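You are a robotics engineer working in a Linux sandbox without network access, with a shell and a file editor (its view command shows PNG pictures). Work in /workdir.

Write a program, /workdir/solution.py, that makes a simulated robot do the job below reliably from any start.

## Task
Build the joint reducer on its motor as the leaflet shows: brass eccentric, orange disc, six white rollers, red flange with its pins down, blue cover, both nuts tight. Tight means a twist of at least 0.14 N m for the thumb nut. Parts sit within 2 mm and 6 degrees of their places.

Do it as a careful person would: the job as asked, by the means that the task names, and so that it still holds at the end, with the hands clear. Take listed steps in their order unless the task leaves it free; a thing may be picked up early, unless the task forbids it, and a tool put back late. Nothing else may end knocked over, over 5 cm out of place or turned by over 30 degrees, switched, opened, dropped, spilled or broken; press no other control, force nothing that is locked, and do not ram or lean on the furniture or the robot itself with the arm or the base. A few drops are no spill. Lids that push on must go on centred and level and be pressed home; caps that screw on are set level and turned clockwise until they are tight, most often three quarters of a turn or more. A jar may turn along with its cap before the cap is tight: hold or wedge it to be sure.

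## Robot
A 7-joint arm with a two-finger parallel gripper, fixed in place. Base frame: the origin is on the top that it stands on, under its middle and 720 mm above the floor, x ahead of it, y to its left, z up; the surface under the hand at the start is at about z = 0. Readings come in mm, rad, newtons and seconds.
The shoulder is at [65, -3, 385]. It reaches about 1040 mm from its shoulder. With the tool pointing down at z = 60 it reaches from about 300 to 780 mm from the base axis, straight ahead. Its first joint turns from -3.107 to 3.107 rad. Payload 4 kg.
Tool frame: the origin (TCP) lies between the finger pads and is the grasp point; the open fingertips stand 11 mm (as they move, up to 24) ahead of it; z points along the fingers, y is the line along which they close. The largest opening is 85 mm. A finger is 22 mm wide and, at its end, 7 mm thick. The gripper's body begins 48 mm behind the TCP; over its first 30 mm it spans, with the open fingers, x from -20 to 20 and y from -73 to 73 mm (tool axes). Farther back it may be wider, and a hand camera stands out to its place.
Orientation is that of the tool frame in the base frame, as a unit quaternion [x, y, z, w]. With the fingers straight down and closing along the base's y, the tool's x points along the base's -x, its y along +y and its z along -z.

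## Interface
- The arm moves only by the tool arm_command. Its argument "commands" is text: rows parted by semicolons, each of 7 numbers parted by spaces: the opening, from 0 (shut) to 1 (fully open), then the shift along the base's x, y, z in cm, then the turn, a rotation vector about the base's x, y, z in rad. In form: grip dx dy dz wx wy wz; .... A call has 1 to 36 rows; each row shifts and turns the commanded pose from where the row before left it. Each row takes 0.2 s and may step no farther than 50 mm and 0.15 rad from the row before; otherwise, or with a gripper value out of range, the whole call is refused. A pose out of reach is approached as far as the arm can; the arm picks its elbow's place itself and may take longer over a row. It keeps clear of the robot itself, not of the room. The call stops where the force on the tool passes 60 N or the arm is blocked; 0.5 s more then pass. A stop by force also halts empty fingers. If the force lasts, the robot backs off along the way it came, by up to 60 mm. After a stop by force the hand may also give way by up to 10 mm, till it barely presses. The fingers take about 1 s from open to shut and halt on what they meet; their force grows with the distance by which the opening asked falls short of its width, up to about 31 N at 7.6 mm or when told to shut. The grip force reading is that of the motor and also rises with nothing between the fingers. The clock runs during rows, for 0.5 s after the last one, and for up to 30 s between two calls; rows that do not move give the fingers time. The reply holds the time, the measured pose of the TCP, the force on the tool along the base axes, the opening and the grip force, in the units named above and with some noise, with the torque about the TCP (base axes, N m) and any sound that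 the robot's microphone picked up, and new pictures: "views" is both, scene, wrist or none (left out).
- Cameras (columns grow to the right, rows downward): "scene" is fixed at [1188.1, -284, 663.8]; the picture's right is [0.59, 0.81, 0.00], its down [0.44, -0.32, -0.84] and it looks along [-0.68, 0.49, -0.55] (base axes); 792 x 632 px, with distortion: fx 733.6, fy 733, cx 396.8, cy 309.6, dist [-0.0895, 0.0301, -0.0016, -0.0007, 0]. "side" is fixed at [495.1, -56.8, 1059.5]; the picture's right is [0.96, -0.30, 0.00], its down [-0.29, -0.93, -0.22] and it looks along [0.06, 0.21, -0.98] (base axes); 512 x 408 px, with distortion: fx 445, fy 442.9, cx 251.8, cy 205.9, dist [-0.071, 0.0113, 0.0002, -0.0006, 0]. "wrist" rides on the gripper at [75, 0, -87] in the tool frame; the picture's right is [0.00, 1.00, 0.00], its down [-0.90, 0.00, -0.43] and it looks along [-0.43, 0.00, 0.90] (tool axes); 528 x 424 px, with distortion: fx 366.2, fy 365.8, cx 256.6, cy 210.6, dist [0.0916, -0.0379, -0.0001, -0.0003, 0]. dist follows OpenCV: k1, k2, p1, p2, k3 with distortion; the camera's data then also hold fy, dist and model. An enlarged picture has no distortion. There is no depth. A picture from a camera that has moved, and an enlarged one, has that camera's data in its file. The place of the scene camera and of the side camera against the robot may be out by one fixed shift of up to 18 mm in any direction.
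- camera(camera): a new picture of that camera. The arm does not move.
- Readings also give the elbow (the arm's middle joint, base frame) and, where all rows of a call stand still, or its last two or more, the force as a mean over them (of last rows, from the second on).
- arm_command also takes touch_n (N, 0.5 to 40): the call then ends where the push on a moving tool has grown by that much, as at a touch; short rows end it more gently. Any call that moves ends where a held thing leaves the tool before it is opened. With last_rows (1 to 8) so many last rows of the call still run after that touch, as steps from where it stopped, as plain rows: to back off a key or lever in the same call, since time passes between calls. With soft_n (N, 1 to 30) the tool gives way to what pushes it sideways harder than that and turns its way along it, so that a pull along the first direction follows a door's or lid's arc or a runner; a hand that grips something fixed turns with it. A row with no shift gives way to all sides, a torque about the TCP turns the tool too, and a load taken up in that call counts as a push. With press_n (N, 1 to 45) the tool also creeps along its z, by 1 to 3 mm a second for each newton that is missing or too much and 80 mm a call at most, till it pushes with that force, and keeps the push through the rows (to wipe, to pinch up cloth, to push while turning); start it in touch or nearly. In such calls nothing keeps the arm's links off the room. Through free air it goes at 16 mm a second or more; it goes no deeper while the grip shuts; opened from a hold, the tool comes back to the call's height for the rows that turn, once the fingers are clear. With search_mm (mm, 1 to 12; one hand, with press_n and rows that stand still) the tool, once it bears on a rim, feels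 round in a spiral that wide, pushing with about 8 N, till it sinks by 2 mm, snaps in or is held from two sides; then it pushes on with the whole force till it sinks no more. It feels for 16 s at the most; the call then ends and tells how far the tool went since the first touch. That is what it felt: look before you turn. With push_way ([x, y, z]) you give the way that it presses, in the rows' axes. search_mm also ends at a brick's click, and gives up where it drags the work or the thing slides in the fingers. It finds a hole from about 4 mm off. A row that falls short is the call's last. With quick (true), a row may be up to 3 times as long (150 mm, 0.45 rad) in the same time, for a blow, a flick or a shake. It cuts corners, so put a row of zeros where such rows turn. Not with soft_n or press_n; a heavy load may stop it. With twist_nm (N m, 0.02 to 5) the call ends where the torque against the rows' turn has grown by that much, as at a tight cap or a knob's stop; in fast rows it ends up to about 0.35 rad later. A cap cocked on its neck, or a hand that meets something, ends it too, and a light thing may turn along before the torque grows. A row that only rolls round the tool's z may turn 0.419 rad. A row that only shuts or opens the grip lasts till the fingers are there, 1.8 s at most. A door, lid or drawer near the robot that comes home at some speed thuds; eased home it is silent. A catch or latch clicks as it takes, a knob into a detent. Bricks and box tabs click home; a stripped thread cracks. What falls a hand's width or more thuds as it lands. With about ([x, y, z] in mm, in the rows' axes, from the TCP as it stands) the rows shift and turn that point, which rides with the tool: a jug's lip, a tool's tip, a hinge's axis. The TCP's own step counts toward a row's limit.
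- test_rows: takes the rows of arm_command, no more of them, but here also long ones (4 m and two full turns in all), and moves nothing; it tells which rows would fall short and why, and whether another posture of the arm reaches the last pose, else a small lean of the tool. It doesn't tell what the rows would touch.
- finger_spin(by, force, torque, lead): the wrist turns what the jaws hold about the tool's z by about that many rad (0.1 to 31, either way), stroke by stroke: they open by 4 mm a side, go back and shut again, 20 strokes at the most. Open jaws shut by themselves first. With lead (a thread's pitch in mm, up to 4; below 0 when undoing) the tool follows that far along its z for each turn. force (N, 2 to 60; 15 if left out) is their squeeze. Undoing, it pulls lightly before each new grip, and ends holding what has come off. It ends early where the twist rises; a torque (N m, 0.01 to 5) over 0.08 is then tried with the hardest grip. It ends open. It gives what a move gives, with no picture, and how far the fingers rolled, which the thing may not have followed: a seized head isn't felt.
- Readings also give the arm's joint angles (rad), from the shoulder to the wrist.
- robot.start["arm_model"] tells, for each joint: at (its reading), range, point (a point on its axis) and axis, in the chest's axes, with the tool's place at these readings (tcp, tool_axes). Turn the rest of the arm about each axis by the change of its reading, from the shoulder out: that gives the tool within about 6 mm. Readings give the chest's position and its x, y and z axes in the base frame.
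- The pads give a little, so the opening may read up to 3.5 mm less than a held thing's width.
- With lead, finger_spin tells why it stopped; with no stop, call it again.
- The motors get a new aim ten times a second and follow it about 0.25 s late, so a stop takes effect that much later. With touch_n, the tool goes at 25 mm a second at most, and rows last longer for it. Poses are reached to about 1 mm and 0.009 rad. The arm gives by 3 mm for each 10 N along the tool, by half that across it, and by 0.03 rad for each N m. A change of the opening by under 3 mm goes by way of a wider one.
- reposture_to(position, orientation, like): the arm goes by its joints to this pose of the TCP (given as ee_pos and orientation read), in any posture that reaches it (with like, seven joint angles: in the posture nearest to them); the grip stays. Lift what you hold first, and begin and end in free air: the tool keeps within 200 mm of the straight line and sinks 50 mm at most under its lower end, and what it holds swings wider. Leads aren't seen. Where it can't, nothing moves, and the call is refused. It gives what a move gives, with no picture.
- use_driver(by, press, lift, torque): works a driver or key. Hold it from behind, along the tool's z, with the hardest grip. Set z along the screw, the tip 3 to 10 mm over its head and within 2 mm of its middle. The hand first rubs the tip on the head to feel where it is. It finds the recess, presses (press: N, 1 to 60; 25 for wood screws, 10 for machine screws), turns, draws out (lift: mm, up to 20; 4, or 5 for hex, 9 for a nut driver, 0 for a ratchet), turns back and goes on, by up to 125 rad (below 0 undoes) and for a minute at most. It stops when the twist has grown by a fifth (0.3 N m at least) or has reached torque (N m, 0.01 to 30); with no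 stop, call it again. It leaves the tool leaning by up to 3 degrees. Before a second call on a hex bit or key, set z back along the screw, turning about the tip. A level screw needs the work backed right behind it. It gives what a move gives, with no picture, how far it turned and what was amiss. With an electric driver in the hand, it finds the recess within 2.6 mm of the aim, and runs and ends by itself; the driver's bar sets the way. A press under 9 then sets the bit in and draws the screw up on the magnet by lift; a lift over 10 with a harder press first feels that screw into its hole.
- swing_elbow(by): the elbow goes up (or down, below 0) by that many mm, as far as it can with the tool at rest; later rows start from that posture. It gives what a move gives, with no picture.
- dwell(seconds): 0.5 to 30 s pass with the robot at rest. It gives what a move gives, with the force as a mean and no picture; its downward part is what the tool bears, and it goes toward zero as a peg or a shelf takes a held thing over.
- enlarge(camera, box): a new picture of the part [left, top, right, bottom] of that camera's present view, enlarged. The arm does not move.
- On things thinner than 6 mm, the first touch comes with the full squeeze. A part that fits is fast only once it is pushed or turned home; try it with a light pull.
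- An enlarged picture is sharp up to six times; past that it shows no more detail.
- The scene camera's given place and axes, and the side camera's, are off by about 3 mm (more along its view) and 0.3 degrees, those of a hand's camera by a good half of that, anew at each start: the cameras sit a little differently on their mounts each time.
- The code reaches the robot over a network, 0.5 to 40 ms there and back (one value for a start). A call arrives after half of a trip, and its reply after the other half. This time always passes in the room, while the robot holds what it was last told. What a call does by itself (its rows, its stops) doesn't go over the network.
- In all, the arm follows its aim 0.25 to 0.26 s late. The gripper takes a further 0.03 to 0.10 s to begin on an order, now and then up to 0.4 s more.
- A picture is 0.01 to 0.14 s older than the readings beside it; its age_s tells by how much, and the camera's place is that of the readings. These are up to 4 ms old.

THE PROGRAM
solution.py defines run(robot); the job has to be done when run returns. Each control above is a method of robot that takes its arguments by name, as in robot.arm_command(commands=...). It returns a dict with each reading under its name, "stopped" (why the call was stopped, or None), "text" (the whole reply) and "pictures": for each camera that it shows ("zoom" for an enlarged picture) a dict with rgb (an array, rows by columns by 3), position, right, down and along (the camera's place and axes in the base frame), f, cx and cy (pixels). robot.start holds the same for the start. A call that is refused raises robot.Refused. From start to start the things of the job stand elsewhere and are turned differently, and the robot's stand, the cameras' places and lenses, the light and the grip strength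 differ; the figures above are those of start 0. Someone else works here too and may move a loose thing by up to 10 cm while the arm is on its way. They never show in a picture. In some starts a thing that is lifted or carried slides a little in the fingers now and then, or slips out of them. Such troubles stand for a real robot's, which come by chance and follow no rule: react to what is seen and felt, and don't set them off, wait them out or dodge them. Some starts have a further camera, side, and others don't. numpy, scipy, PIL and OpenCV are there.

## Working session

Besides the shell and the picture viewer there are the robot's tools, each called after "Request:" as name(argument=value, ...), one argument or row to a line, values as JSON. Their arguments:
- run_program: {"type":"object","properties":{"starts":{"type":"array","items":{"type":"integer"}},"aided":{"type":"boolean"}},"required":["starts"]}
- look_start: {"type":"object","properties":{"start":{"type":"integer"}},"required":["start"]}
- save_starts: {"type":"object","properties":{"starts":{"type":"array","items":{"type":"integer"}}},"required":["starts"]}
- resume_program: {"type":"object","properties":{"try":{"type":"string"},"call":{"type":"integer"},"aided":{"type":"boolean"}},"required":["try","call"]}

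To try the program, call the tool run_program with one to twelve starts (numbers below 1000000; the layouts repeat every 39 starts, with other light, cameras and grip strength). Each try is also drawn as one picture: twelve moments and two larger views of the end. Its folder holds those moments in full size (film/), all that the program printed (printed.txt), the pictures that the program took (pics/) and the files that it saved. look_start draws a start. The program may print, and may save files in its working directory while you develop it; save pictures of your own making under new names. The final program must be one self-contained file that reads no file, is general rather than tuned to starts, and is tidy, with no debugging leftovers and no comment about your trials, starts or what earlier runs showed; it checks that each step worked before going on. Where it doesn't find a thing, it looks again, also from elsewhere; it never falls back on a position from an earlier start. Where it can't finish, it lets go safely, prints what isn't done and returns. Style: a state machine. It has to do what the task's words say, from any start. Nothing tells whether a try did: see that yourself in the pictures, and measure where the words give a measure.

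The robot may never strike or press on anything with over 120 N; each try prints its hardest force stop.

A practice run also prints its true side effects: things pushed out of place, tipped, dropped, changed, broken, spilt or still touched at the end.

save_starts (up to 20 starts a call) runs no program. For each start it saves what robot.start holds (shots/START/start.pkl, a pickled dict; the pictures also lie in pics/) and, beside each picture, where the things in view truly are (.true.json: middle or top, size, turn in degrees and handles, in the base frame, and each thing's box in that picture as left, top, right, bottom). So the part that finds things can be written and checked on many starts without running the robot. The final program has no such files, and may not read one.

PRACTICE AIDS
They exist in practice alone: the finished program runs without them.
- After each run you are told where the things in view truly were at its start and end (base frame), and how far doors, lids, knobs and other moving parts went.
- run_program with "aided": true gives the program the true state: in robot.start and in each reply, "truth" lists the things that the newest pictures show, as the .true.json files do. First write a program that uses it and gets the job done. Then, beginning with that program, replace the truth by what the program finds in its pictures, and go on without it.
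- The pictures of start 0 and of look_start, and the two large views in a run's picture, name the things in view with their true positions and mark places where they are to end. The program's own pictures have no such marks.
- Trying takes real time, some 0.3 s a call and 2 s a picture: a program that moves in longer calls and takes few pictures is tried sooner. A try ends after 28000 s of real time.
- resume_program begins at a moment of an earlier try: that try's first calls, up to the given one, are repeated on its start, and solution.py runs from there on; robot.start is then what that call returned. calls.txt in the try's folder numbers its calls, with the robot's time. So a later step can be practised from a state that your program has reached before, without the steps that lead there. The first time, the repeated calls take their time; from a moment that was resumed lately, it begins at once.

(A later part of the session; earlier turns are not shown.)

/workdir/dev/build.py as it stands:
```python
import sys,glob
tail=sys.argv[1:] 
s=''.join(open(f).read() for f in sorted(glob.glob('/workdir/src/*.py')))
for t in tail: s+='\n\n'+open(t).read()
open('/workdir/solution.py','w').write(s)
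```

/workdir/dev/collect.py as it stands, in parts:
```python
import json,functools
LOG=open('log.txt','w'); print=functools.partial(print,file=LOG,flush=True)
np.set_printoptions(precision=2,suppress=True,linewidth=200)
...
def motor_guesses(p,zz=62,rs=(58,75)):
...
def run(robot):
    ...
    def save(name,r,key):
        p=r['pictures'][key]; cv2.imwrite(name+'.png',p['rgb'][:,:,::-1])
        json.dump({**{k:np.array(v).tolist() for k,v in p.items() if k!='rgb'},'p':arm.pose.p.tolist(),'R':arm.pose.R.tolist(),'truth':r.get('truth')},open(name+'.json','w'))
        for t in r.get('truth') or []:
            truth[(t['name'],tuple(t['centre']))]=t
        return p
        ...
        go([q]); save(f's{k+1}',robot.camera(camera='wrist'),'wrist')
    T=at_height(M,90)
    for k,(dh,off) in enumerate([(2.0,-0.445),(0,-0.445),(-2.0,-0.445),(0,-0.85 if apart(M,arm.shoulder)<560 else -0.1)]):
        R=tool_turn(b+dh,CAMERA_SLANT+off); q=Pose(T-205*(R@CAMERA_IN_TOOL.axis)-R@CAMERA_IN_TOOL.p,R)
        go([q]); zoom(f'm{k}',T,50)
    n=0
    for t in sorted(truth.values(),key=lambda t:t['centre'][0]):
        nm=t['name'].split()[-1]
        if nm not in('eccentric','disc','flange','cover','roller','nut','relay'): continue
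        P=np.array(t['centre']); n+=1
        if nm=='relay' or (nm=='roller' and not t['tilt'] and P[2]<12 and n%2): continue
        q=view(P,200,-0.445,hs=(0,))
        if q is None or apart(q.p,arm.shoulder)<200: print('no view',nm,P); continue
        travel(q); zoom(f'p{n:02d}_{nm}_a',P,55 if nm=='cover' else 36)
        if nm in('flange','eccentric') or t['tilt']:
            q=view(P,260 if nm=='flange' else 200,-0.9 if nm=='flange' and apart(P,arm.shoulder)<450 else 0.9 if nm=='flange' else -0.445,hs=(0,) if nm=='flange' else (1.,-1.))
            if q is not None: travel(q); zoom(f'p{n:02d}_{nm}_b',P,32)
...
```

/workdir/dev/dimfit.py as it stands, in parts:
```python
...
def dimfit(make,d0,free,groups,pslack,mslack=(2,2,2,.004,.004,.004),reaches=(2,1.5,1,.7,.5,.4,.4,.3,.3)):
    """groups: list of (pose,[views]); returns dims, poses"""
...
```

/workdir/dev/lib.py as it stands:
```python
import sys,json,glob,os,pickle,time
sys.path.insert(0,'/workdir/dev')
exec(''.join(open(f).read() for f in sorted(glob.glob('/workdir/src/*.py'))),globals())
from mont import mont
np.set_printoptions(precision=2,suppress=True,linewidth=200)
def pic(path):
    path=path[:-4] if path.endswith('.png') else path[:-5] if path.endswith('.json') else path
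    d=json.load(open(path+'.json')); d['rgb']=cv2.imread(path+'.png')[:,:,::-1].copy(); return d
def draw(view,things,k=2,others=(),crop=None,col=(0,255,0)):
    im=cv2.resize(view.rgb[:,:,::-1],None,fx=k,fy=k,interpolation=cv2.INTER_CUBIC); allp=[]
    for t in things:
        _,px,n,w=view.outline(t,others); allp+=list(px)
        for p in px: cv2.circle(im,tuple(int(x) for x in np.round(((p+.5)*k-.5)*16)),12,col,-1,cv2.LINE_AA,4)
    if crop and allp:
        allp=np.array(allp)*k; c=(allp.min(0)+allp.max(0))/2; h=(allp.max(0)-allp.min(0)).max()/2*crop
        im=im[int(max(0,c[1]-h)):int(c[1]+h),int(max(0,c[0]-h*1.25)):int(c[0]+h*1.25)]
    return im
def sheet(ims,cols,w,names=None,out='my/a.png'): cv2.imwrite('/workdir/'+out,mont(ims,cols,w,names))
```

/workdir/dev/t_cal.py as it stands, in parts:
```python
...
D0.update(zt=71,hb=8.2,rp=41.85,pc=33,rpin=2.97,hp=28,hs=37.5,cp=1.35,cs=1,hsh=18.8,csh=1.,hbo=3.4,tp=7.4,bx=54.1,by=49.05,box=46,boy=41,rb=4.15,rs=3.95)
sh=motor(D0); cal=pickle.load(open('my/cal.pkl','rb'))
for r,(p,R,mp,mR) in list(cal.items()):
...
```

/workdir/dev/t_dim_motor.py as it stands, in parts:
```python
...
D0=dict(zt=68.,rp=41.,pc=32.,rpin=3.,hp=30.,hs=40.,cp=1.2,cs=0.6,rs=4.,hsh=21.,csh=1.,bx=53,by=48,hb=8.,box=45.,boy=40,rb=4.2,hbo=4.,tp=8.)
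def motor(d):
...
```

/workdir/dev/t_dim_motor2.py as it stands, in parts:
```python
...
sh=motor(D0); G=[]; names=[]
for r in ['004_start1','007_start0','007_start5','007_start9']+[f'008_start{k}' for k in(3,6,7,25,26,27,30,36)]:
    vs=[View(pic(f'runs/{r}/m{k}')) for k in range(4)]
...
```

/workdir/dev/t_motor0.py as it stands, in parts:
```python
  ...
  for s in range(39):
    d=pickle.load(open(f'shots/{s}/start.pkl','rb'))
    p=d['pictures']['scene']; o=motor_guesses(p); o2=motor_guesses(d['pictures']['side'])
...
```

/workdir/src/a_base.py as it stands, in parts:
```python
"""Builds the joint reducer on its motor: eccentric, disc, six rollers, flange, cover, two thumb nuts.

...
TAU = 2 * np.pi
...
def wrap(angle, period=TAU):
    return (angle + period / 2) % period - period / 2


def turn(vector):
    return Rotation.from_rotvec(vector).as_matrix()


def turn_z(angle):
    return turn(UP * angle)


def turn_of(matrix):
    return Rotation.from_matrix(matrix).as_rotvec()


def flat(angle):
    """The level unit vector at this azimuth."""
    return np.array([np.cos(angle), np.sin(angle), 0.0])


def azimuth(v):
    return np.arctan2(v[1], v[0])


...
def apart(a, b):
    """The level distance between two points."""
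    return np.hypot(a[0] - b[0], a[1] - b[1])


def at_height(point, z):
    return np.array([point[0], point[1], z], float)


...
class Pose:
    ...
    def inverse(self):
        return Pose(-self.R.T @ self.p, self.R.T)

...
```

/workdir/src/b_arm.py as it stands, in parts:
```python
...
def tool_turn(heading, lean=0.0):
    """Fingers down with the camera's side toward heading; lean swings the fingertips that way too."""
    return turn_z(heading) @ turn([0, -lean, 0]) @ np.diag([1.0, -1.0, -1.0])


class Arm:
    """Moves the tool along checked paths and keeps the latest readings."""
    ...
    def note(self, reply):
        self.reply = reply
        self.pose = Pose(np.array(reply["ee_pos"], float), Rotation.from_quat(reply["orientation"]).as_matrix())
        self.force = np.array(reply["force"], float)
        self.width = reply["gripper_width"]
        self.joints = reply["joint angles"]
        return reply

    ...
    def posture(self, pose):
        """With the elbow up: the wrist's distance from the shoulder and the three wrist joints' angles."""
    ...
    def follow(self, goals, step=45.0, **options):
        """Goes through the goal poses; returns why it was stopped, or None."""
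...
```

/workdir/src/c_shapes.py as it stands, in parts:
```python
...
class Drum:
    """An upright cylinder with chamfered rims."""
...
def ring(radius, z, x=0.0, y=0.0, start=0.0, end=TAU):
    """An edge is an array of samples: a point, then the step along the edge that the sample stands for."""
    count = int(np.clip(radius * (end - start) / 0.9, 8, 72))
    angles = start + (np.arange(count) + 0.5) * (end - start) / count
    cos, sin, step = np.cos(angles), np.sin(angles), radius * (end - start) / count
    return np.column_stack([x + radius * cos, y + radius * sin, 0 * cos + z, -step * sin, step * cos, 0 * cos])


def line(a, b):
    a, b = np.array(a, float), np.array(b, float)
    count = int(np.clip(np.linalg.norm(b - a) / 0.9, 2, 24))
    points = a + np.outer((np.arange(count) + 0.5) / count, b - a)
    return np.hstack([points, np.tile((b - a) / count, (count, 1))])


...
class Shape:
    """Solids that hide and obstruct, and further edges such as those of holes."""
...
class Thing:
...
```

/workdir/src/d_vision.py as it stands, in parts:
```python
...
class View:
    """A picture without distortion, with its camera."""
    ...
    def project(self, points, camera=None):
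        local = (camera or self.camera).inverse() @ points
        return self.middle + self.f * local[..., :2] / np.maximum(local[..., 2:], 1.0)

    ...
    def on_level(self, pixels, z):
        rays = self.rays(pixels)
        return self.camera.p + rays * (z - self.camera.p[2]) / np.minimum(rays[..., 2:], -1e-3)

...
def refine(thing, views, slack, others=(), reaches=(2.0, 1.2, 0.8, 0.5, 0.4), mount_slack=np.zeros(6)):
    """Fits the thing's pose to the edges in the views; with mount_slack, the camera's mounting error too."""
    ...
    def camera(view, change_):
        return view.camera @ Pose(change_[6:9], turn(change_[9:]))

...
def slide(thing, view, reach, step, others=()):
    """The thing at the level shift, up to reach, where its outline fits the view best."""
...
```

View /workdir/my/a.png

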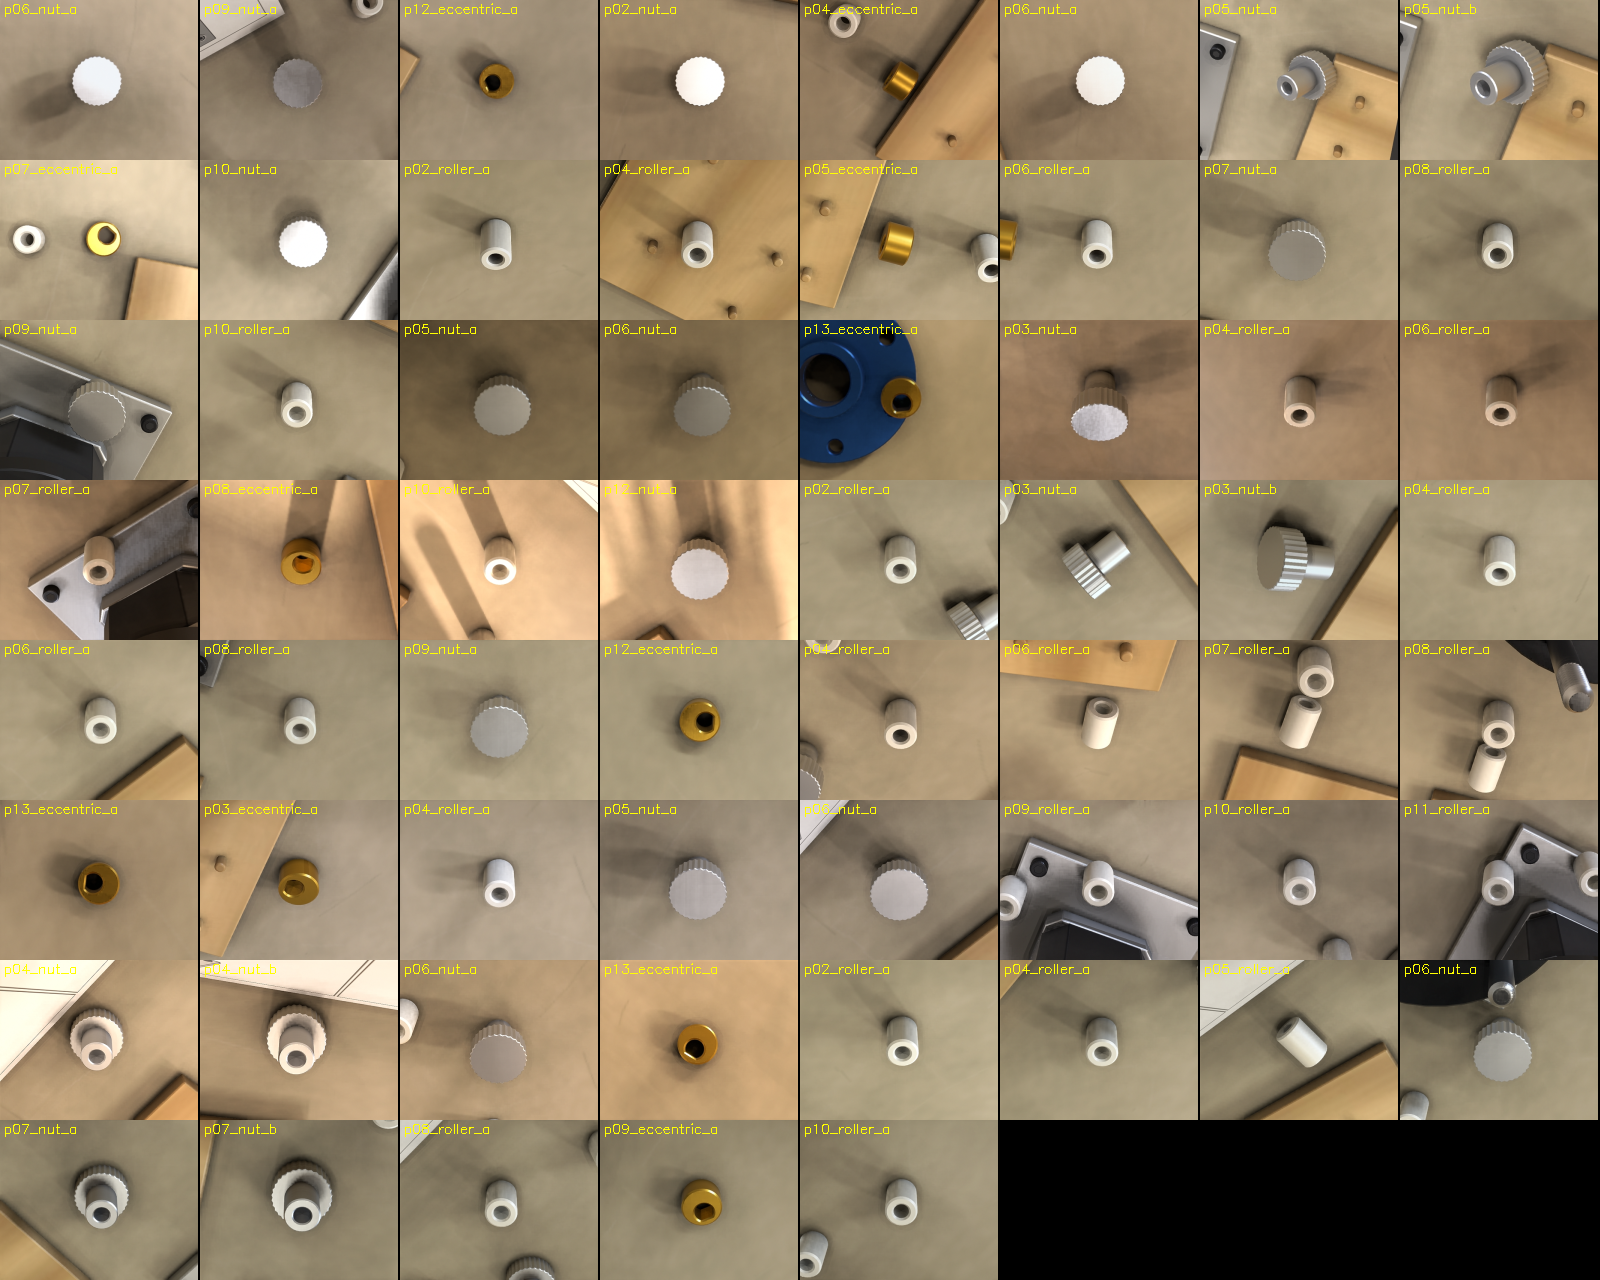

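```bash
cd /workdir && cat > dev/t_dim_parts.py <<'EOF'
from dimfit import *
cal=pickle.load(open('my/cal.pkl','rb'))
def roller(d):
    h=d['h']/2; return Shape('roller',(Drum(d['r'],-h,h,d['c']),),tuple(ring(r,s*z) for s in(-1,1) for r,z in((d['b']+d['bc'],h),)))
def nut(d):
    return Shape('nut',(Drum(d['r'],13-d['hh'],13),Drum(d['rs'],-13,13-d['hh']+1,d['c'])),(ring(d['b'],-13),))
def ecc(d):
    m=[]
    for z in(-6,6):
        a=np.arccos(d['f']/d['b']); e=d['e']
        m+=[ring(d['b'],z,e,0,a,TAU-a),line((e+d['f'],-d['b']*np.sin(a),z),(e+d['f'],d['b']*np.sin(a),z))]
    return Shape('eccentric',(Drum(d['r'],-6,6,d['c']),),tuple(m))
def disc(d):
    m=[ring(d['b'],5)]+[ring(d['rh'],5,*(d['pc']*flat(k*TAU/5))[:2]) for k in range(5)]
    a=np.arange(100)*TAU/100
    def P(a):
        r=d['r0']+d['r1']*np.cos(5*a)+d['r2']*np.cos(10*a); return np.column_stack([r*np.cos(a),r*np.sin(a),0*a+4.5])
    m.append(np.hstack([P(a),P(a+TAU/200)-P(a-TAU/200)]))
    return Shape('disc',(Drum(23,-5,4.4),),tuple(m),0)
def cover(d):
    m=[ring(d['b'],9)]+[ring(d['rh'],-9+d['t'],*(d['pc']*flat(k*TAU/6))[:2]) for k in range(6)]
    return Shape('cover',(Drum(d['r'],-9,-9+d['t']),Drum(d['rb'],-9+d['t']-.02,9)),tuple(m))
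def flange(d):
    z=-19.5+d['lp']
    return Shape('flange',(Drum(d['r'],z,z+d['t'],d['c2']),Drum(d['rb'],z+1,19.5,d['c']))+tuple(Drum(d['rp'],-19.5,z+1,.8,*(d['pc']*flat(k*TAU/5))[:2]) for k in range(5)))
K=dict(roller=(roller,dict(h=20,r=6.8,c=.5,b=3.2,bc=.6),1),nut=(nut,dict(r=12.2,hh=12,rs=7,c=.5,b=3.5),1),eccentric=(ecc,dict(r=9,c=.6,b=4.8,f=3.7,e=2.5),36),
 disc=(disc,dict(b=9.6,rh=6,pc=18,r0=25.5,r1=2.4,r2=0),-5),cover=(cover,dict(b=11,t=6,rh=3.9,pc=33,r=41,rb=16),-6),flange=(flange,dict(lp=11,r=22.5,t=6,c2=.5,rb=10,c=1,rp=3,pc=18),-5))
for nm in sys.argv[1:]:
    make,d0,ny=K[nm]; sh=make(d0); G=[]; tr=[]
    for r,(p,R,mp,mR) in cal.items():
        for f in sorted(glob.glob(f'runs/{r}/p*_{nm}_a.json')):
            P=[pic(g) for g in glob.glob(f.replace('_a.json','_?.json'))]; P=[pic(f)]+[pic(g) for g in glob.glob(f.replace('_a.json','_b.json'))]
            vs=[View(q,Pose(mp,mR)) for q in P]
            c=[t for t in P[0]['truth'] if t['name'].endswith(nm)]
            if not c: continue
            t=min(c,key=lambda t:np.linalg.norm(vs[0].project(np.array(t['centre']))-vs[0].size/2))
            if t['tilt'] not in(0,180): continue
            c=np.array(t['centre']); c[2]=np.mean(t['foot_top_z'])
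            R0=turn([np.radians(t['tilt']),0,0])
            ys=np.arange(ny)*TAU/ny if ny>0 else np.arange(0,TAU/-ny,.07)
            th=max((slide(Thing(sh,Pose(c,turn_z(a)@R0)),vs[-1 if nm=='flange' else 0],2,.5) for a in ys),key=lambda t:t.score)
            th=refine(th,vs,[2,2,0,0,0,.2],reaches=(1.5,1,.7,.5))
            if th.score>.35: G.append((th.pose,vs)); tr.append((r,t))
    if nm=='flange':
        vs=[View(pic(f'runs/004_start1/fla{k}'),Pose(*cal['004_start1'][2:])) for k in(0,1)]; c=vs[0].on_level(vs[0].size/2,19.5)
        th=max((slide(Thing(sh,Pose(c,turn_z(a))),vs[1],15,1) for a in ys),key=lambda t:t.score); th=refine(th,vs,[2,2,0,0,0,.2],reaches=(3,2,1.5,1,.7,.5))
        G.insert(0,(th.pose,vs)); tr.insert(0,('004',dict(centre=th.pose.p,yaw=0)))
    G=G[:16]
    d,T=dimfit(make,d0,[k for k in d0 if k!='h'],G,[2,2,0,0,0,.2],mslack=[0]*6,reaches=(1.2,1,.7,.5,.4,.3))
    E=np.array([t.pose.p-q[1]['centre'] for t,q in zip(T,tr)]); print(nm,len(T),'err',E.mean(0),E.std(0),np.abs(E).max(0),'scores',np.array([t.score for t in T]))
    if ny!=1: print(np.array([np.degrees(wrap(t.pose.yaw-np.radians(q[1]['yaw']),TAU/abs(ny) if ny<0 else TAU)) for t,q in zip(T,tr)]))
    sheet([draw(vs[-1],[t],3,crop=1.15) for t,(_,vs) in zip(T,G)][:4],4,400,out=f'my/{nm}.png')
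EOF
python3 dev/t_dim_parts.py roller nut eccentric disc cover flange && python3 -c "
import cv2,numpy as np
cv2.imwrite('my/a.png',np.vstack([cv2.imread(f'my/{n}.png') for n in 'roller nut eccentric disc cover flange'.split()]))"
```

```text
{'h': 20.0, 'r': 6.59, 'c': 0.06, 'b': 3.15, 'bc': 0.55}
roller 16 err [ 0.12 -0.33  0.  ] [1.03 0.89 0.  ] [1.86 1.77 0.  ] scores [0.74 0.73 0.73 0.74 0.73 0.63 0.7  0.68 0.65 0.72 0.71 0.58 0.64 0.67 0.68 0.66]
{'r': 12.03, 'hh': 9.76, 'rs': 6.9, 'c': 0.46, 'b': 3.59}
nut 16 err [-0.06  0.02  0.  ] [0.71 0.86 0.  ] [1.63 1.89 0.  ] scores [0.68 0.61 0.66 0.65 0.6  0.53 0.64 0.48 0.53 0.66 0.5  0.48 0.61 0.53 0.6  0.62]
{'r': 8.95, 'c': 0.69, 'b': 4.95, 'f': 3.97, 'e': 2.49}
eccentric 9 err [ 0.12 -0.13  0.  ] [0.73 0.79 0.  ] [1.57 1.28 0.  ] scores [0.75 0.85 0.84 0.74 0.85 0.78 0.81 0.74 0.63]
[-179.64 -179.72  179.52 -179.69  179.59  179.49 -179.12 -179.73 -179.63]
{'b': 9.58, 'rh': 5.8, 'pc': 17.93, 'r0': 25.4, 'r1': 2.54, 'r2': -0.16}
disc 11 err [ 1.61 -0.18  0.  ] [0.67 1.02 0.  ] [3.39 2.   0.  ] scores [0.85 0.84 0.85 0.79 0.76 0.79 0.8  0.8  0.73 0.76 0.77]
[-35.45 -35.75 -35.49  35.55 -35.96 -35.93 -35.82  35.72  35.55  35.72 -35.74]
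{'b': 11.48, 't': 5.41, 'rh': 3.94, 'pc': 33.27, 'r': 40.84, 'rb': 16.31}
cover 11 err [0.06 0.25 0.  ] [0.71 1.02 0.  ] [1.23 1.88 0.  ] scores [0.83 0.82 0.8  0.8  0.79 0.8  0.81 0.76 0.8  0.73 0.78]
[ 0.48 -0.32 -0.4  -0.05 -0.08  0.38  0.27  0.09 -1.02  0.47  0.51]
{'lp': 8.84, 'r': 22.43, 't': 5.91, 'c2': -0.0, 'rb': 10.0, 'c': 0.68, 'rp': 2.92, 'pc': 18.43}
flange 12 err [-0.08 -0.08 -0.46] [0.76 0.92 0.14] [1.28 1.75 0.5 ] scores [0.74 0.82 0.8  0.85 0.83 0.82 0.83 0.84 0.7  0.66 0.67 0.83]
[-22.83  10.97  23.74  30.02  33.4   -9.16 -35.08  13.01 -17.74  30.9  -15.6   -5.07]
```

View /workdir/my/a.png

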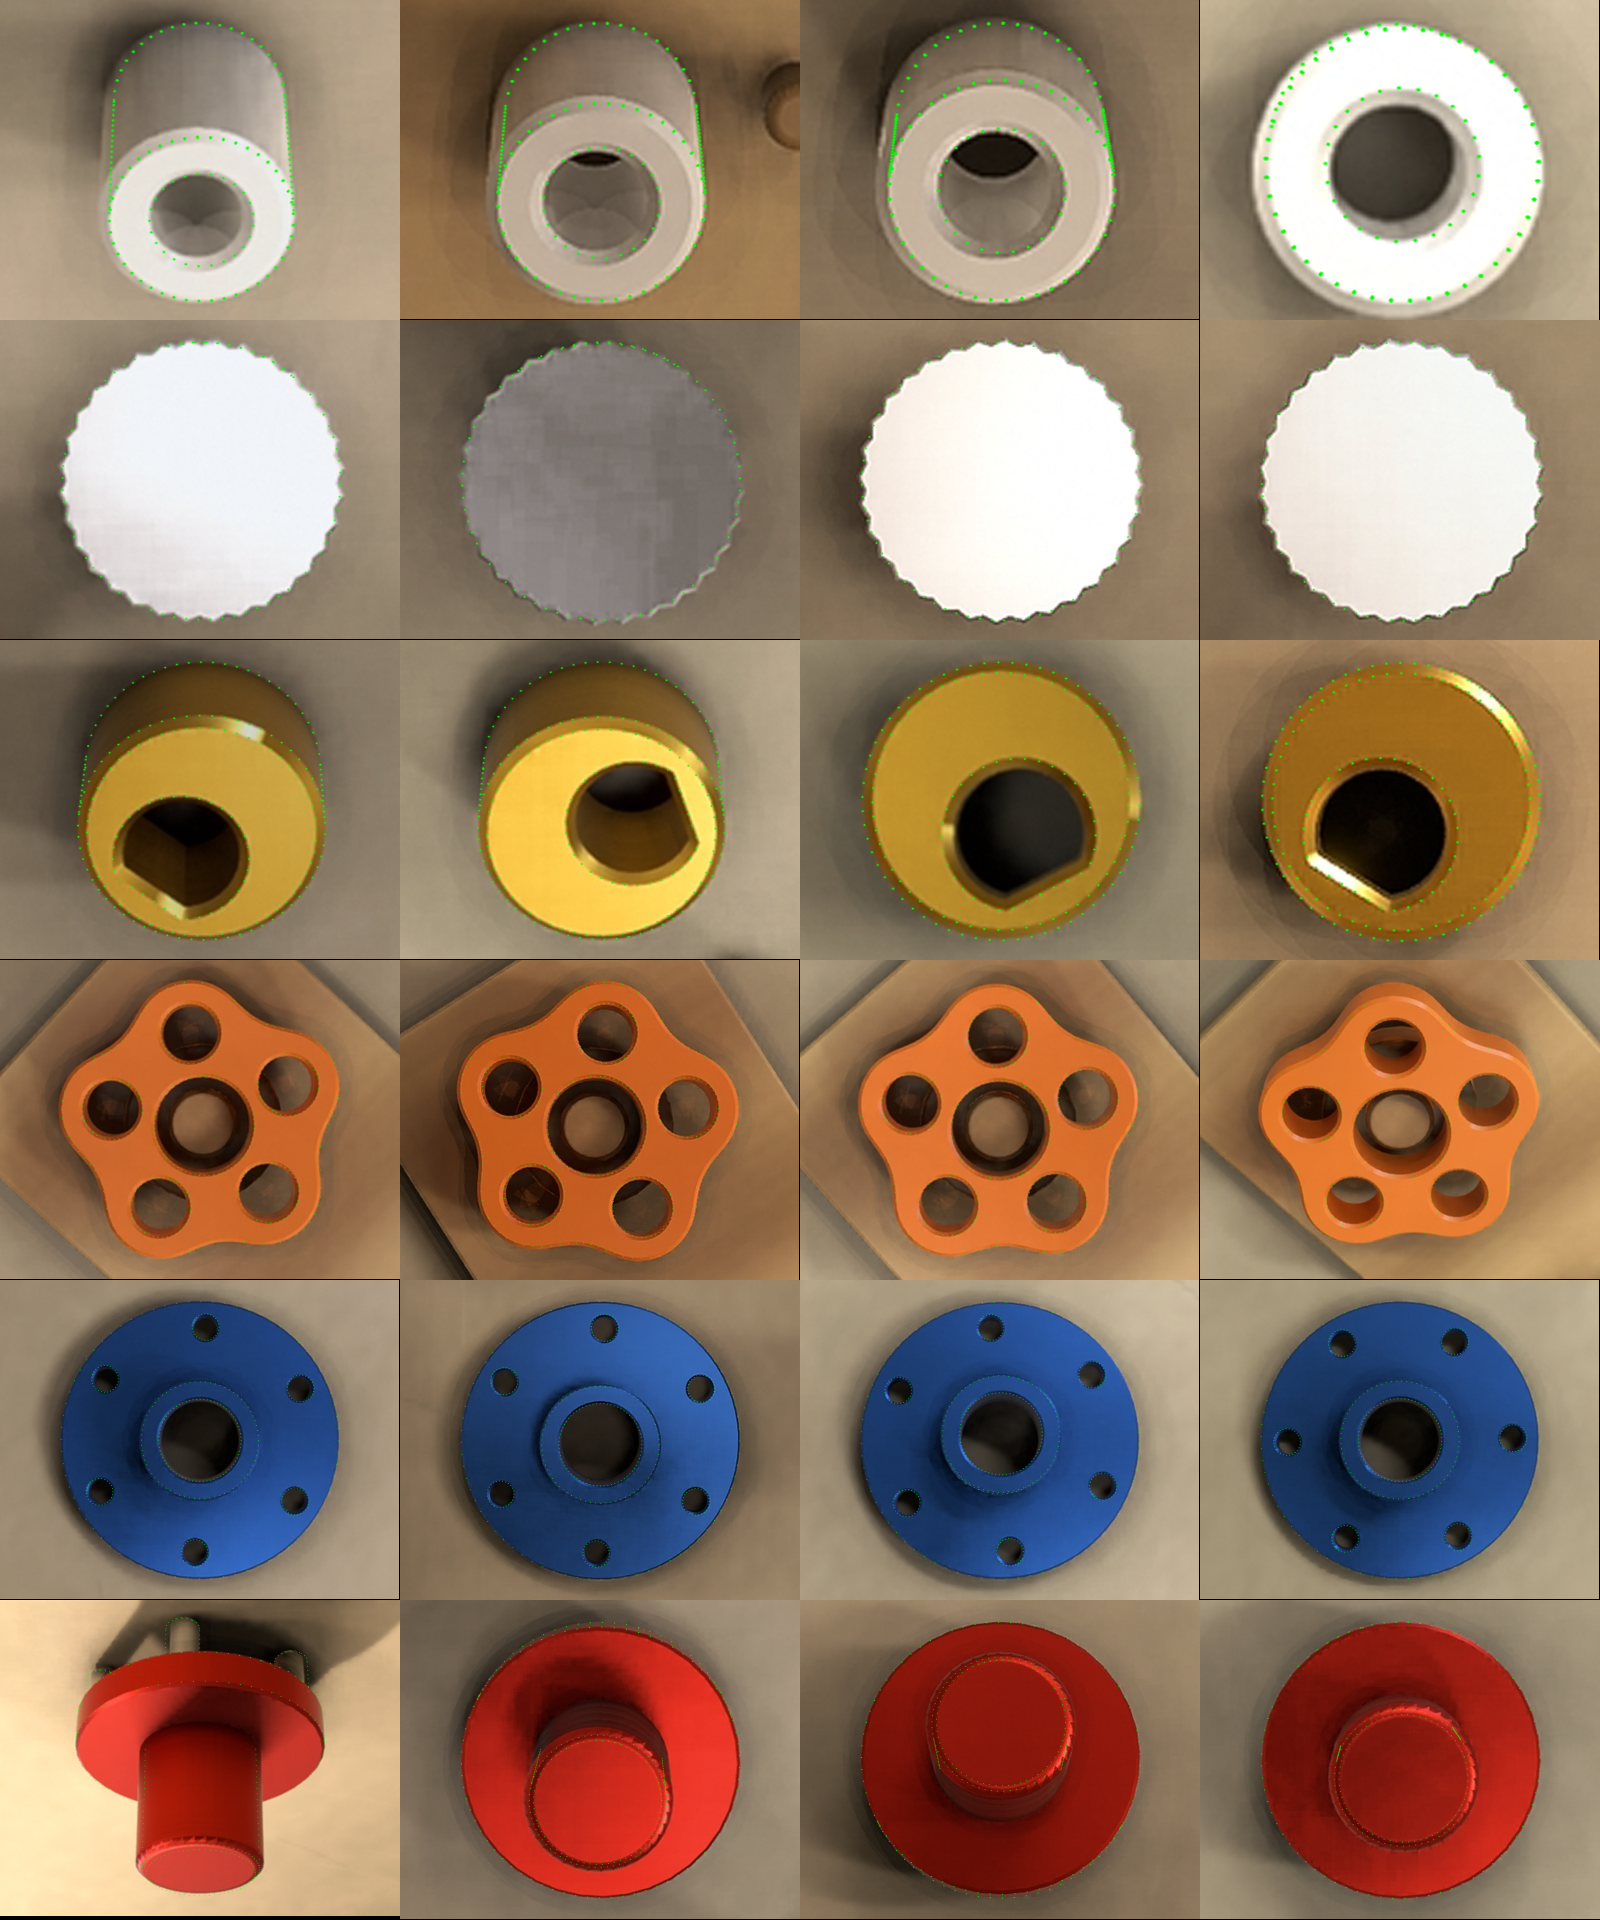

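```bash
cd /workdir
cat > dev/t_stats.py <<'EOF'
from t_dim_motor import *
exec(open('dev/collect.py').read().split('def run')[0].replace("LOG=open('log.txt','w'); print=functools.partial(print,file=LOG,flush=True)",''))
D0.update(zt=71,hb=8.2,rp=41.85,pc=33,rpin=2.97,hp=28,hs=37.5,cp=1.35,cs=1,hsh=18.8,csh=1.,hbo=3.4,tp=7.4,bx=54.1,by=49.05,box=46,boy=41,rb=4.15,rs=3.95)
sh=motor(D0); out={}
PN=('brass eccentric','lobed disc','ring roller','output flange','reducer cover','thumb nut')
for s in range(39):
    st=pickle.load(open(f'shots/{s}/start.pkl','rb')); T={}
    for f in glob.glob(f'shots/{s}/pics/*.true.json'):
        d=json.load(open(f)); d=d if isinstance(d,list) else d.get('things',d)
        for t in d: T[(t['name'],tuple(t['centre']))]=t
    T=list(T.values()); p=st['pictures']['scene']; v=View(p); L=[t for t in T if t['name']=='reducer leaflet'][0]
    by=np.radians(round(L['yaw']/45)*45); best=None
    for g in motor_guesses(p)[:2]:
        t=slide(Thing(sh,Pose(at_height(g,0),turn_z(by))),v,80,2.); t=refine(t,[v],[5,5,0,0,0,0],reaches=(4,3,2))
        if best is None or t.score>best.score: best=t
    B=best.pose; inv=B.inverse(); cam=inv@v.camera.p
    out[s]=dict(truth=T,motor=B.p,yaw=by)
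    ls=[(inv@np.array(t['centre']))[:2].round().astype(int).tolist()+[int(round(np.degrees(wrap(np.radians(t['yaw'])-by))))] for t in T if 'leaflet' in t['name']]
    P=[t for t in T if t['name'] in PN]; O=[t for t in T if t['name'] not in PN and 'leaflet' not in t['name'] and 'holder' not in t['name']]
    dmin=min([(round(apart(a['centre'],b['centre'])-a['size'][0]/2-max(b['size'][:2])/2),b['name'][:9]) for a in P for b in O] or [0])
    print(s,len(P),'%.2f'%best.score,B.p[:2].round(),'base',(inv@np.array([60,0,0]))[:2].round(),'cam el %d az %d d %d'%(np.degrees(np.arctan2(cam[2]-100,np.hypot(*cam[:2]))),np.degrees(wrap(azimuth(v.camera.p-B.p)-azimuth(B.p-[60,0,0]))),np.linalg.norm(cam)),ls,dmin,'far',[(a['name'].split()[1][:3],round(apart(a['centre'],[60,0]))) for a in P if not 230<apart(a['centre'],[60,0])<790])
pickle.dump(out,open('my/layouts.pkl','wb'))
print({t['name']:t['size'] for s in out for t in out[s]['truth']})
EOF
python3 dev/t_stats.py | sed 's/np.float64//g; s/[][]//g'
```

```text
0 12 0.58 522. 220. base -462. -220. cam el 34 az -62 d 1067 -87, 273, 0, -527, 309, 0 (106, 'plug-in r') far ('cov', 855)Traceback (most recent call last):
  File "/workdir/dev/t_stats.py", line 11, in <module>
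    T=list(T.values()); p=st['pictures']['scene']; v=View(p); L=[t for t in T if t['name']=='reducer leaflet'][0]
                                                                ~~~~~~~~~~~~~~~~~~~~~~~~~~~~~~~~~~~~~~~~~~~~~~^^^
IndexError: list index out of range
```

```bash
cd /workdir && python3 - <<'EOF'
s=open('dev/t_stats.py').read()
s=s.replace("L=[t for t in T if t['name']=='reducer leaflet'][0]\n    by=np.radians(round(L['yaw']/45)*45); best=None","L=[t for t in T if 'leaflet' in t['name']]; H=[t for t in T if t['name']=='plug-in relay' or 'holder' in t['name']]\n    by=np.radians(round((L+H)[0]['yaw']/45)*45); best=None")
open('dev/t_stats.py','w').write(s)
EOF
python3 dev/t_stats.py | sed 's/np.float64//g; s/[][]//g'
```

```text
0 12 0.58 522. 220. base -462. -220. cam el 34 az -62 d 1067 -87, 273, 0, -527, 309, 0 (106, 'plug-in r') far ('cov', 855)
1 12 0.52 502. 214. base -442. -214. cam el 23 az -69 d 1026  (103, 'power con') far ('rol', 223)
2 12 0.42 534. 284. base -474. -284. cam el 14 az -157 d 958 24, 258, 2 (122, 'power con') far ('cov', 848)
3 12 0.31 523. 257. base -146. -509. cam el 77 az -106 d 1113  0 far ('cov', 865)
4 12 0.29 519. 238. base -156. -493. cam el 14 az -43 d 968  0 far ('cov', 845)
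5 12 0.52 690. 214. base -630. -214. cam el 20 az -161 d 910  (82, 'power con') far ('dis', 852), ('fla', 936)
6 12 0.51 562. 219. base -502. -219. cam el 20 az -68 d 1000  (73, 'power con') far ('ecc', 853), ('cov', 841)
7 12 0.59 507. 260. base -447. -260. cam el 27 az -61 d 1024 -512, 319, 0, -18, 290, -4 (80, 'plug-in r') far ('cov', 806)
8 12 0.59 528. 262. base -468. -262. cam el 28 az -158 d 991  0 far ('cov', 810)
9 12 0.59  543. -193. base -478. -205. cam el 14 az -45 d 958  0 far ('cov', 894)Traceback (most recent call last):
  File "/workdir/dev/t_stats.py", line 12, in <module>
    by=np.radians(round((L+H)[0]['yaw']/45)*45); best=None
                        ~~~~~^^^
IndexError: list index out of range
```

```bash
cd /workdir && cat > dev/x_sing.py <<'EOF'
import functools
LOG=open('log.txt','w'); print=functools.partial(print,file=LOG,flush=True)
np.set_printoptions(precision=2,suppress=True,linewidth=200)
def run(robot):
    arm=Arm(robot); b=-0.25
    def P(r,dh,lean,z=70,db=0): return Pose(at_height(arm.shoulder+r*flat(b+db),z),tool_turn(b+db+dh,np.radians(lean)))
    def go(*a):
        q=P(*a); t=arm.reply['clock']; st=arm.follow([q]); e=arm.pose.p-q.p
        print(a,'err',e.round(1),np.degrees(turn_of(arm.pose.R@q.R.T)).round(1),st,'q',np.round(arm.joints,2),'pred',np.array(arm.posture(q)),round(arm.reply['clock']-t,1))
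    def home():
        q=P(480,0,0,150)
        r=robot.reposture_to(position=q.p.tolist(),orientation=Rotation.from_matrix(q.R).as_quat().tolist(),like=[-b,.8,0,1.5,0,.8,0]); t=arm.reply['clock']; arm.note(r); print('home',np.round(arm.joints,2),arm.pose.p-q.p,r['clock']-t)
    arm.follow([Pose(at_height(arm.pose.p,350),arm.pose.R),P(480,0,0,350)]); go(480,0,0,150)
    for a in [(400,0,0),(340,0,0),(280,0,0),(280,1.5,0),(340,1.5,0),(400,1.5,0),(480,0,0),(320,1,0,70,.2),(320,1,0,170,.2),(320,-1,0,70,-.1),(260,-1,0,70),(480,0,0)]: go(*a)
    home()
    for a in [(480,0,30),(480,0,60),(480,0,0),(480,.3,60),(480,.3,-30),(480,1.5,-30),(480,1.5,60),(480,2.5,-30),(480,2.5,60),(480,0,0)]: go(*a)
    home()
    for a in [(700,0,0),(800,0,25),(900,0,50),(955,0,62,70),(955,0,62,120),(800,0,30,120),(600,0,0,120),(600,.1,60),(600,0,0),(300,0,-25),(200,0,-30,130),(480,0,0)]: go(*a)
EOF
python3 dev/build.py dev/x_sing.py
```

```text
(no output)
```

Request:
run_program(
  starts=[0],
)

```text
start 0: the program ran to its end; ended at 156 s after 45 calls; force stops 0; side effects: none; picture: runs/009_start0/film.png
truly, at the start (base frame, mm): brass eccentric middle [751.0, 115.0, 6.0], turned -28.0 degrees; lobed disc middle [683.0, 250.0, 22.0], turned 22.0 degrees; ring roller middle [462.0, 140.0, 10.0], turned 73.0 degrees; ring roller middle [266.0, 295.0, 7.0], turned -101.0 degrees; ring roller middle [685.0, 379.0, 10.0], turned 113.0 degrees; ring roller middle [355.0, 83.0, 10.0], turned 11.0 degrees; ring roller middle [428.0, 114.0, 10.0], turned -74.0 degrees; ring roller middle [542.0, 113.0, 10.0], turned -31.0 degrees; output flange middle [555.0, 312.0, 20.0], turned 3.0 degrees; reducer cover middle [858.0, 306.0, 9.0], turned 78.0 degrees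; thumb nut middle [478.0, 56.0, 13.0], turned -5.0 degrees; thumb nut middle [633.0, 361.0, 13.0], turned 2.0 degrees; reducer leaflet middle [435.0, 493.0, 133.0], turned 0.0 degrees; mainboard leaflet middle [-5.0, 529.0, 133.0], turned 0.0 degrees; plug-in relay middle [145.0, 260.0, 17.0], turned 6.0 degrees; peg holder middle [341.0, 255.0, 8.0], turned -14.0 degrees
truly, at the end (base frame, mm): brass eccentric middle [751.0, 115.0, 6.0], turned -28.0 degrees; lobed disc middle [683.0, 250.0, 22.0], turned 22.0 degrees; ring roller middle [462.0, 140.0, 10.0], turned 73.0 degrees; ring roller middle [266.0, 295.0, 7.0], turned -101.0 degrees; ring roller middle [685.0, 379.0, 10.0], turned 113.0 degrees; ring roller middle [355.0, 83.0, 10.0], turned 11.0 degrees; ring roller middle [428.0, 114.0, 10.0], turned -74.0 degrees; ring roller middle [542.0, 113.0, 10.0], turned -31.0 degrees; output flange middle [555.0, 312.0, 20.0], turned 3.0 degrees; reducer cover middle [858.0, 306.0, 9.0], turned 78.0 degrees; thumb nut middle [478.0, 56.0, 13.0], turned -5.0 degrees; thumb nut middle [633.0, 361.0, 13.0], turned 2.0 degrees; disc holder middle [689.0, 219.0, 11.0], turned 7.0 degrees; peg holder middle [341.0, 255.0, 8.0], turned -14.0 degrees
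```

```bash
cd /workdir && cat runs/009_start0/log.txt | sed 's/  */ /g'
```

```text
(480, 0, 0, 150) err [ 1.6 -2.5 -1.1] [0. 0.2 0.2] None q [ 0.11 0.79 0.58 1.73 -0.57 0.81 0.5 ] pred [485.79 -0. 0.7 0. ] 1.5
(400, 0, 0) err [-0.5 3.4 -1.4] [-0.1 -0.2 -0.2] None q [ 0.04 0.83 0.4 2.04 -0.78 0.42 0.72] pred [400.03 -0. 0.32 -0. ] 1.1
(340, 0, 0) err [-1.5 -1.8 -0.7] [-0.1 -0.1 -0.3] None q [-0.07 0.77 0.25 2.23 -0.85 0.23 0.84] pred [340.04 -0. 0.16 -0. ] 0.9
(280, 0, 0) err [0.9 0.5 4.6] [0.2 0.4 0.3] None q [-0.23 0.73 0.03 2.4 -0.9 0.03 0.9 ] pred [280.05 -3.14 0.02 -3.14] 1.1
(280, 1.5, 0) err [ 0.5 0.9 -1.5] [ 0.2 0.1 -0. ] None q [-0.26 0.75 -0. 2.41 -3.08 0.02 -1.7 ] pred [280.05 -3.14 0.02 -1.64] 7.5
(340, 1.5, 0) err [-1.2 3.9 -1.2] [-0.9 -1.1 -8. ] None q [-1.03 1.58 -1.5 2.22 -1.5 -1.53 3.06] pred [340.04 -0. 0.16 1.5 ] 11.1
(400, 1.5, 0) err [-57.5 18.4 -1.7] [-0.8 -1.2 -7.6] None q [-1.01 1.4 -1.34 2.22 -1.54 -1.29 3.06] pred [400.03 -0. 0.32 1.5 ] 1.2
(480, 0, 0) err [-0.1 -0.3 2.9] [ 0. 0.2 -0.2] None q [-0.91 1.41 -1.32 1.71 -1.7 -1.31 2.12] pred [480.03 -0. 0.52 -0. ] 2.5
(320, 1, 0, 70, 0.2) err [ 0.9 -0.8 0.1] [ 0.3 -0.1 -0. ] None q [-0.85 1.41 -1.35 2.26 -1.56 -1.29 2.7 ] pred [320.04 -0. 0.1 1. ] 2.5
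(320, 1, 0, 170, 0.2) err [-1.6 0.4 -2.4] [-0.1 0.1 0.2] None q [-0.89 1.21 -1.57 2.22 -1.86 -1.36 2.8 ] pred [333.75 -0. 0.45 1. ] 1.1
(320, -1, 0, 70, -0.1) err [-0.6 0.4 2.3] [ 0.1 0.3 -0.3] None q [-1.1 1.24 -1.18 2.26 -1.61 -1.07 0.7 ] pred [320.04 -0. 0.1 -1. ] 3.9
(260, -1, 0, 70) err [ 29.7 -23.8 0.7] [ -0.6 0.6 137.9] None q [-1.04 1.21 -1.15 2.35 -1.54 -1.03 3.06] pred [260.05 -3.14 0.08 2.14] 5.3
(480, 0, 0) err [-0.1 -0.2 -2. ] [0.1 0.2 0.2] None q [-0.85 1.25 -1.09 1.71 -1.86 -1.07 2.18] pred [480.03 -0. 0.52 -0. ] 2.7
home [-0.05 0.73 0.32 1.73 -0.32 0.72 0.28] [ 0.72 -0.05 0.2 ] 7.5
(480, 0, 30) err [-0.5 -0.9 0.7] [-0. 0.3 -0.1] None q [-0.43 0.9 -0.24 2.25 -0.29 -0.54 0.38] pred [328.58 3.14 0.52 3.14] 1.8
(480, 0, 60) err [-0.8 0.4 0.9] [ 57.7 -9.5 -37.7] None q [ 0.8 2.2 1.43 2.49 0.13 -1.66 3.07] pred [265.54 3.14 1.74 3.14] 9.1
(480, 0, 0) err [0.2 1.1 2.4] [ 17.8 -52.1 -62.5] None q [ 0.79 2.2 1.5 2.49 0.22 -1.68 3.06] pred [480.03 -0. 0.52 -0. ] 0.7
(480, 0.3, 60) err [ 0.5 0.5 -2.1] [ 0.2 -0.2 -0.2] None q [-0.63 1.33 -0.04 2.39 0.55 -1.51 0.37] pred [286.37 2.6 1.53 -2.81] 8.5
(480, 0.3, -30) err [1.1 2.3 2.1] [ 0.3 0. -0.1] None q [-0.17 1.19 0.01 1.08 0.1 1.39 0.19] pred [631.23 -0.12 1.38 0.18] 3.5
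(480, 1.5, -30) err [-0.9 -1.8 -2.9] [-0. 0. 0.3] None q [0.05 1.01 0. 1.61 0.68 0.85 0.67] pred [516.75 -0.66 0.86 0.67] 3.2
(480, 1.5, 60) err [2.7 0.8 0.4] [ 0. 0.1 -0.1] None q [-1.28 1.59 -1.02 1.41 0.22 0.96 1.9 ] pred [556.44 0.95 1.27 2.74] 2.9
(480, 2.5, -30) err [-4.3 2. -0.6] [ 0.2 -0.3 0. ] None q [-0.54 1.12 -0.8 2.12 -1.18 -1.09 -2.54] pred [370.82 -2.04 0.45 0.24] 10.6
(480, 2.5, 60) err [0.7 0.1 0.8] [-2.4 -2.1 0.1] None q [-0.6 1.69 -0.93 0.39 -2.71 -2.05 -0.66] pred [730.73 0.44 2.18 2.66] 3.3
(480, 0, 0) err [ 0.1 -3.6 2. ] [2.4 1.4 6.8] None q [-0.35 0.9 -0.11 1.69 -3.05 -0.59 -3.07] pred [480.03 -0. 0.52 -0. ] 5.5
home [-0.06 0.74 0.3 1.73 -0.3 0.73 0.26] [ 0.42 -0.05 -0.2 ] 10.599999999999994
(700, 0, 0) err [-0.3 0.8 -1.6] [ 0.1 -0. -0.2] None q [-0.17 1.32 0.3 0.64 -0.31 1.22 0.11] pred [700.02 -0. 1.2 -0. ] 1.9
(800, 0, 25) err [-0.6 0.6 3.8] [0.1 0.1 0.3] None q [-0.17 1.25 0.24 0.87 -0.36 0.61 0.2 ] pred [670.07 -0. 0.59 -0. ] 1.5
(900, 0, 50) err [ 1.6 1.5 -0.9] [ 0.1 -0.1 0. ] None q [-0.24 1.4 0.03 0.83 -0.38 0.05 0.35] pred [672.94 0. 0.04 0. ] 1.3
(955, 0, 62, 70) err [ 1.5 -1.6 -0.2] [ 0.2 -0. -0.5] None q [-0.28 1.57 -0.1 0.58 -0.31 -0.1 0.4 ] pred [702.46 3.14 0.1 -3.14] 0.9
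(955, 0, 62, 120) err [ 0.5 -1.5 -1.8] [-0.3 0.2 0.4] None q [-0.29 1.46 -0.1 0.68 -0.29 -0.08 0.4 ] pred [692.1 -3.14 0.09 -3.14] 1.7
(800, 0, 30, 120) err [-3.3 2.7 2. ] [-0. -0. -0.2] None q [-0.15 1.13 0.24 1.04 -0.42 0.48 0.26] pred [645.26 -0. 0.47 -0. ] 2.3
(600, 0, 0, 120) err [0.3 2. 1.3] [ 0. -0.6 0.2] None q [-0.11 0.98 0.29 1.26 -0.3 0.93 0.21] pred [601.67 -0. 0.92 0. ] 1.5
(600, 0.1, 60) err [ 1. -1.6 -2.7] [ 0.4 0.6 -0.5] None q [-0.68 1.3 -0.45 2.1 -3.04 1.15 -2.62] pred [370.66 2.98 1.23 -3.11] 11.4
(600, 0, 0) err [ 1.5 -2.2 2.9] [ 0.2 -0.4 0.1] None q [-0.11 1.07 0.29 1.25 -0.35 0.87 0.24] pred [600.02 -0. 0.83 0. ] 12.4
(300, 0, -25) err [0.7 0.4 1.3] [ 0.3 -0.1 0.3] None q [-0.06 0.91 0.29 1.92 -0.3 0.8 0.3 ] pred [432.16 -0. 0.77 0. ] 1.9
(200, 0, -30, 130) err [ 0.4 -0.3 0.1] [-0.3 0.1 -0. ] None q [-0.02 0.73 0.32 2.18 -0.24 0.8 0.28] pred [355. -0. 0.78 0. ] 1.3
(480, 0, 0) err [ 0.6 1.1 -2.3] [0. 0.2 0.1] None q [-0.09 0.9 0.24 1.74 -0.37 0.55 0.32] pred [480.03 -0. 0.52 -0. ] 2.0
```

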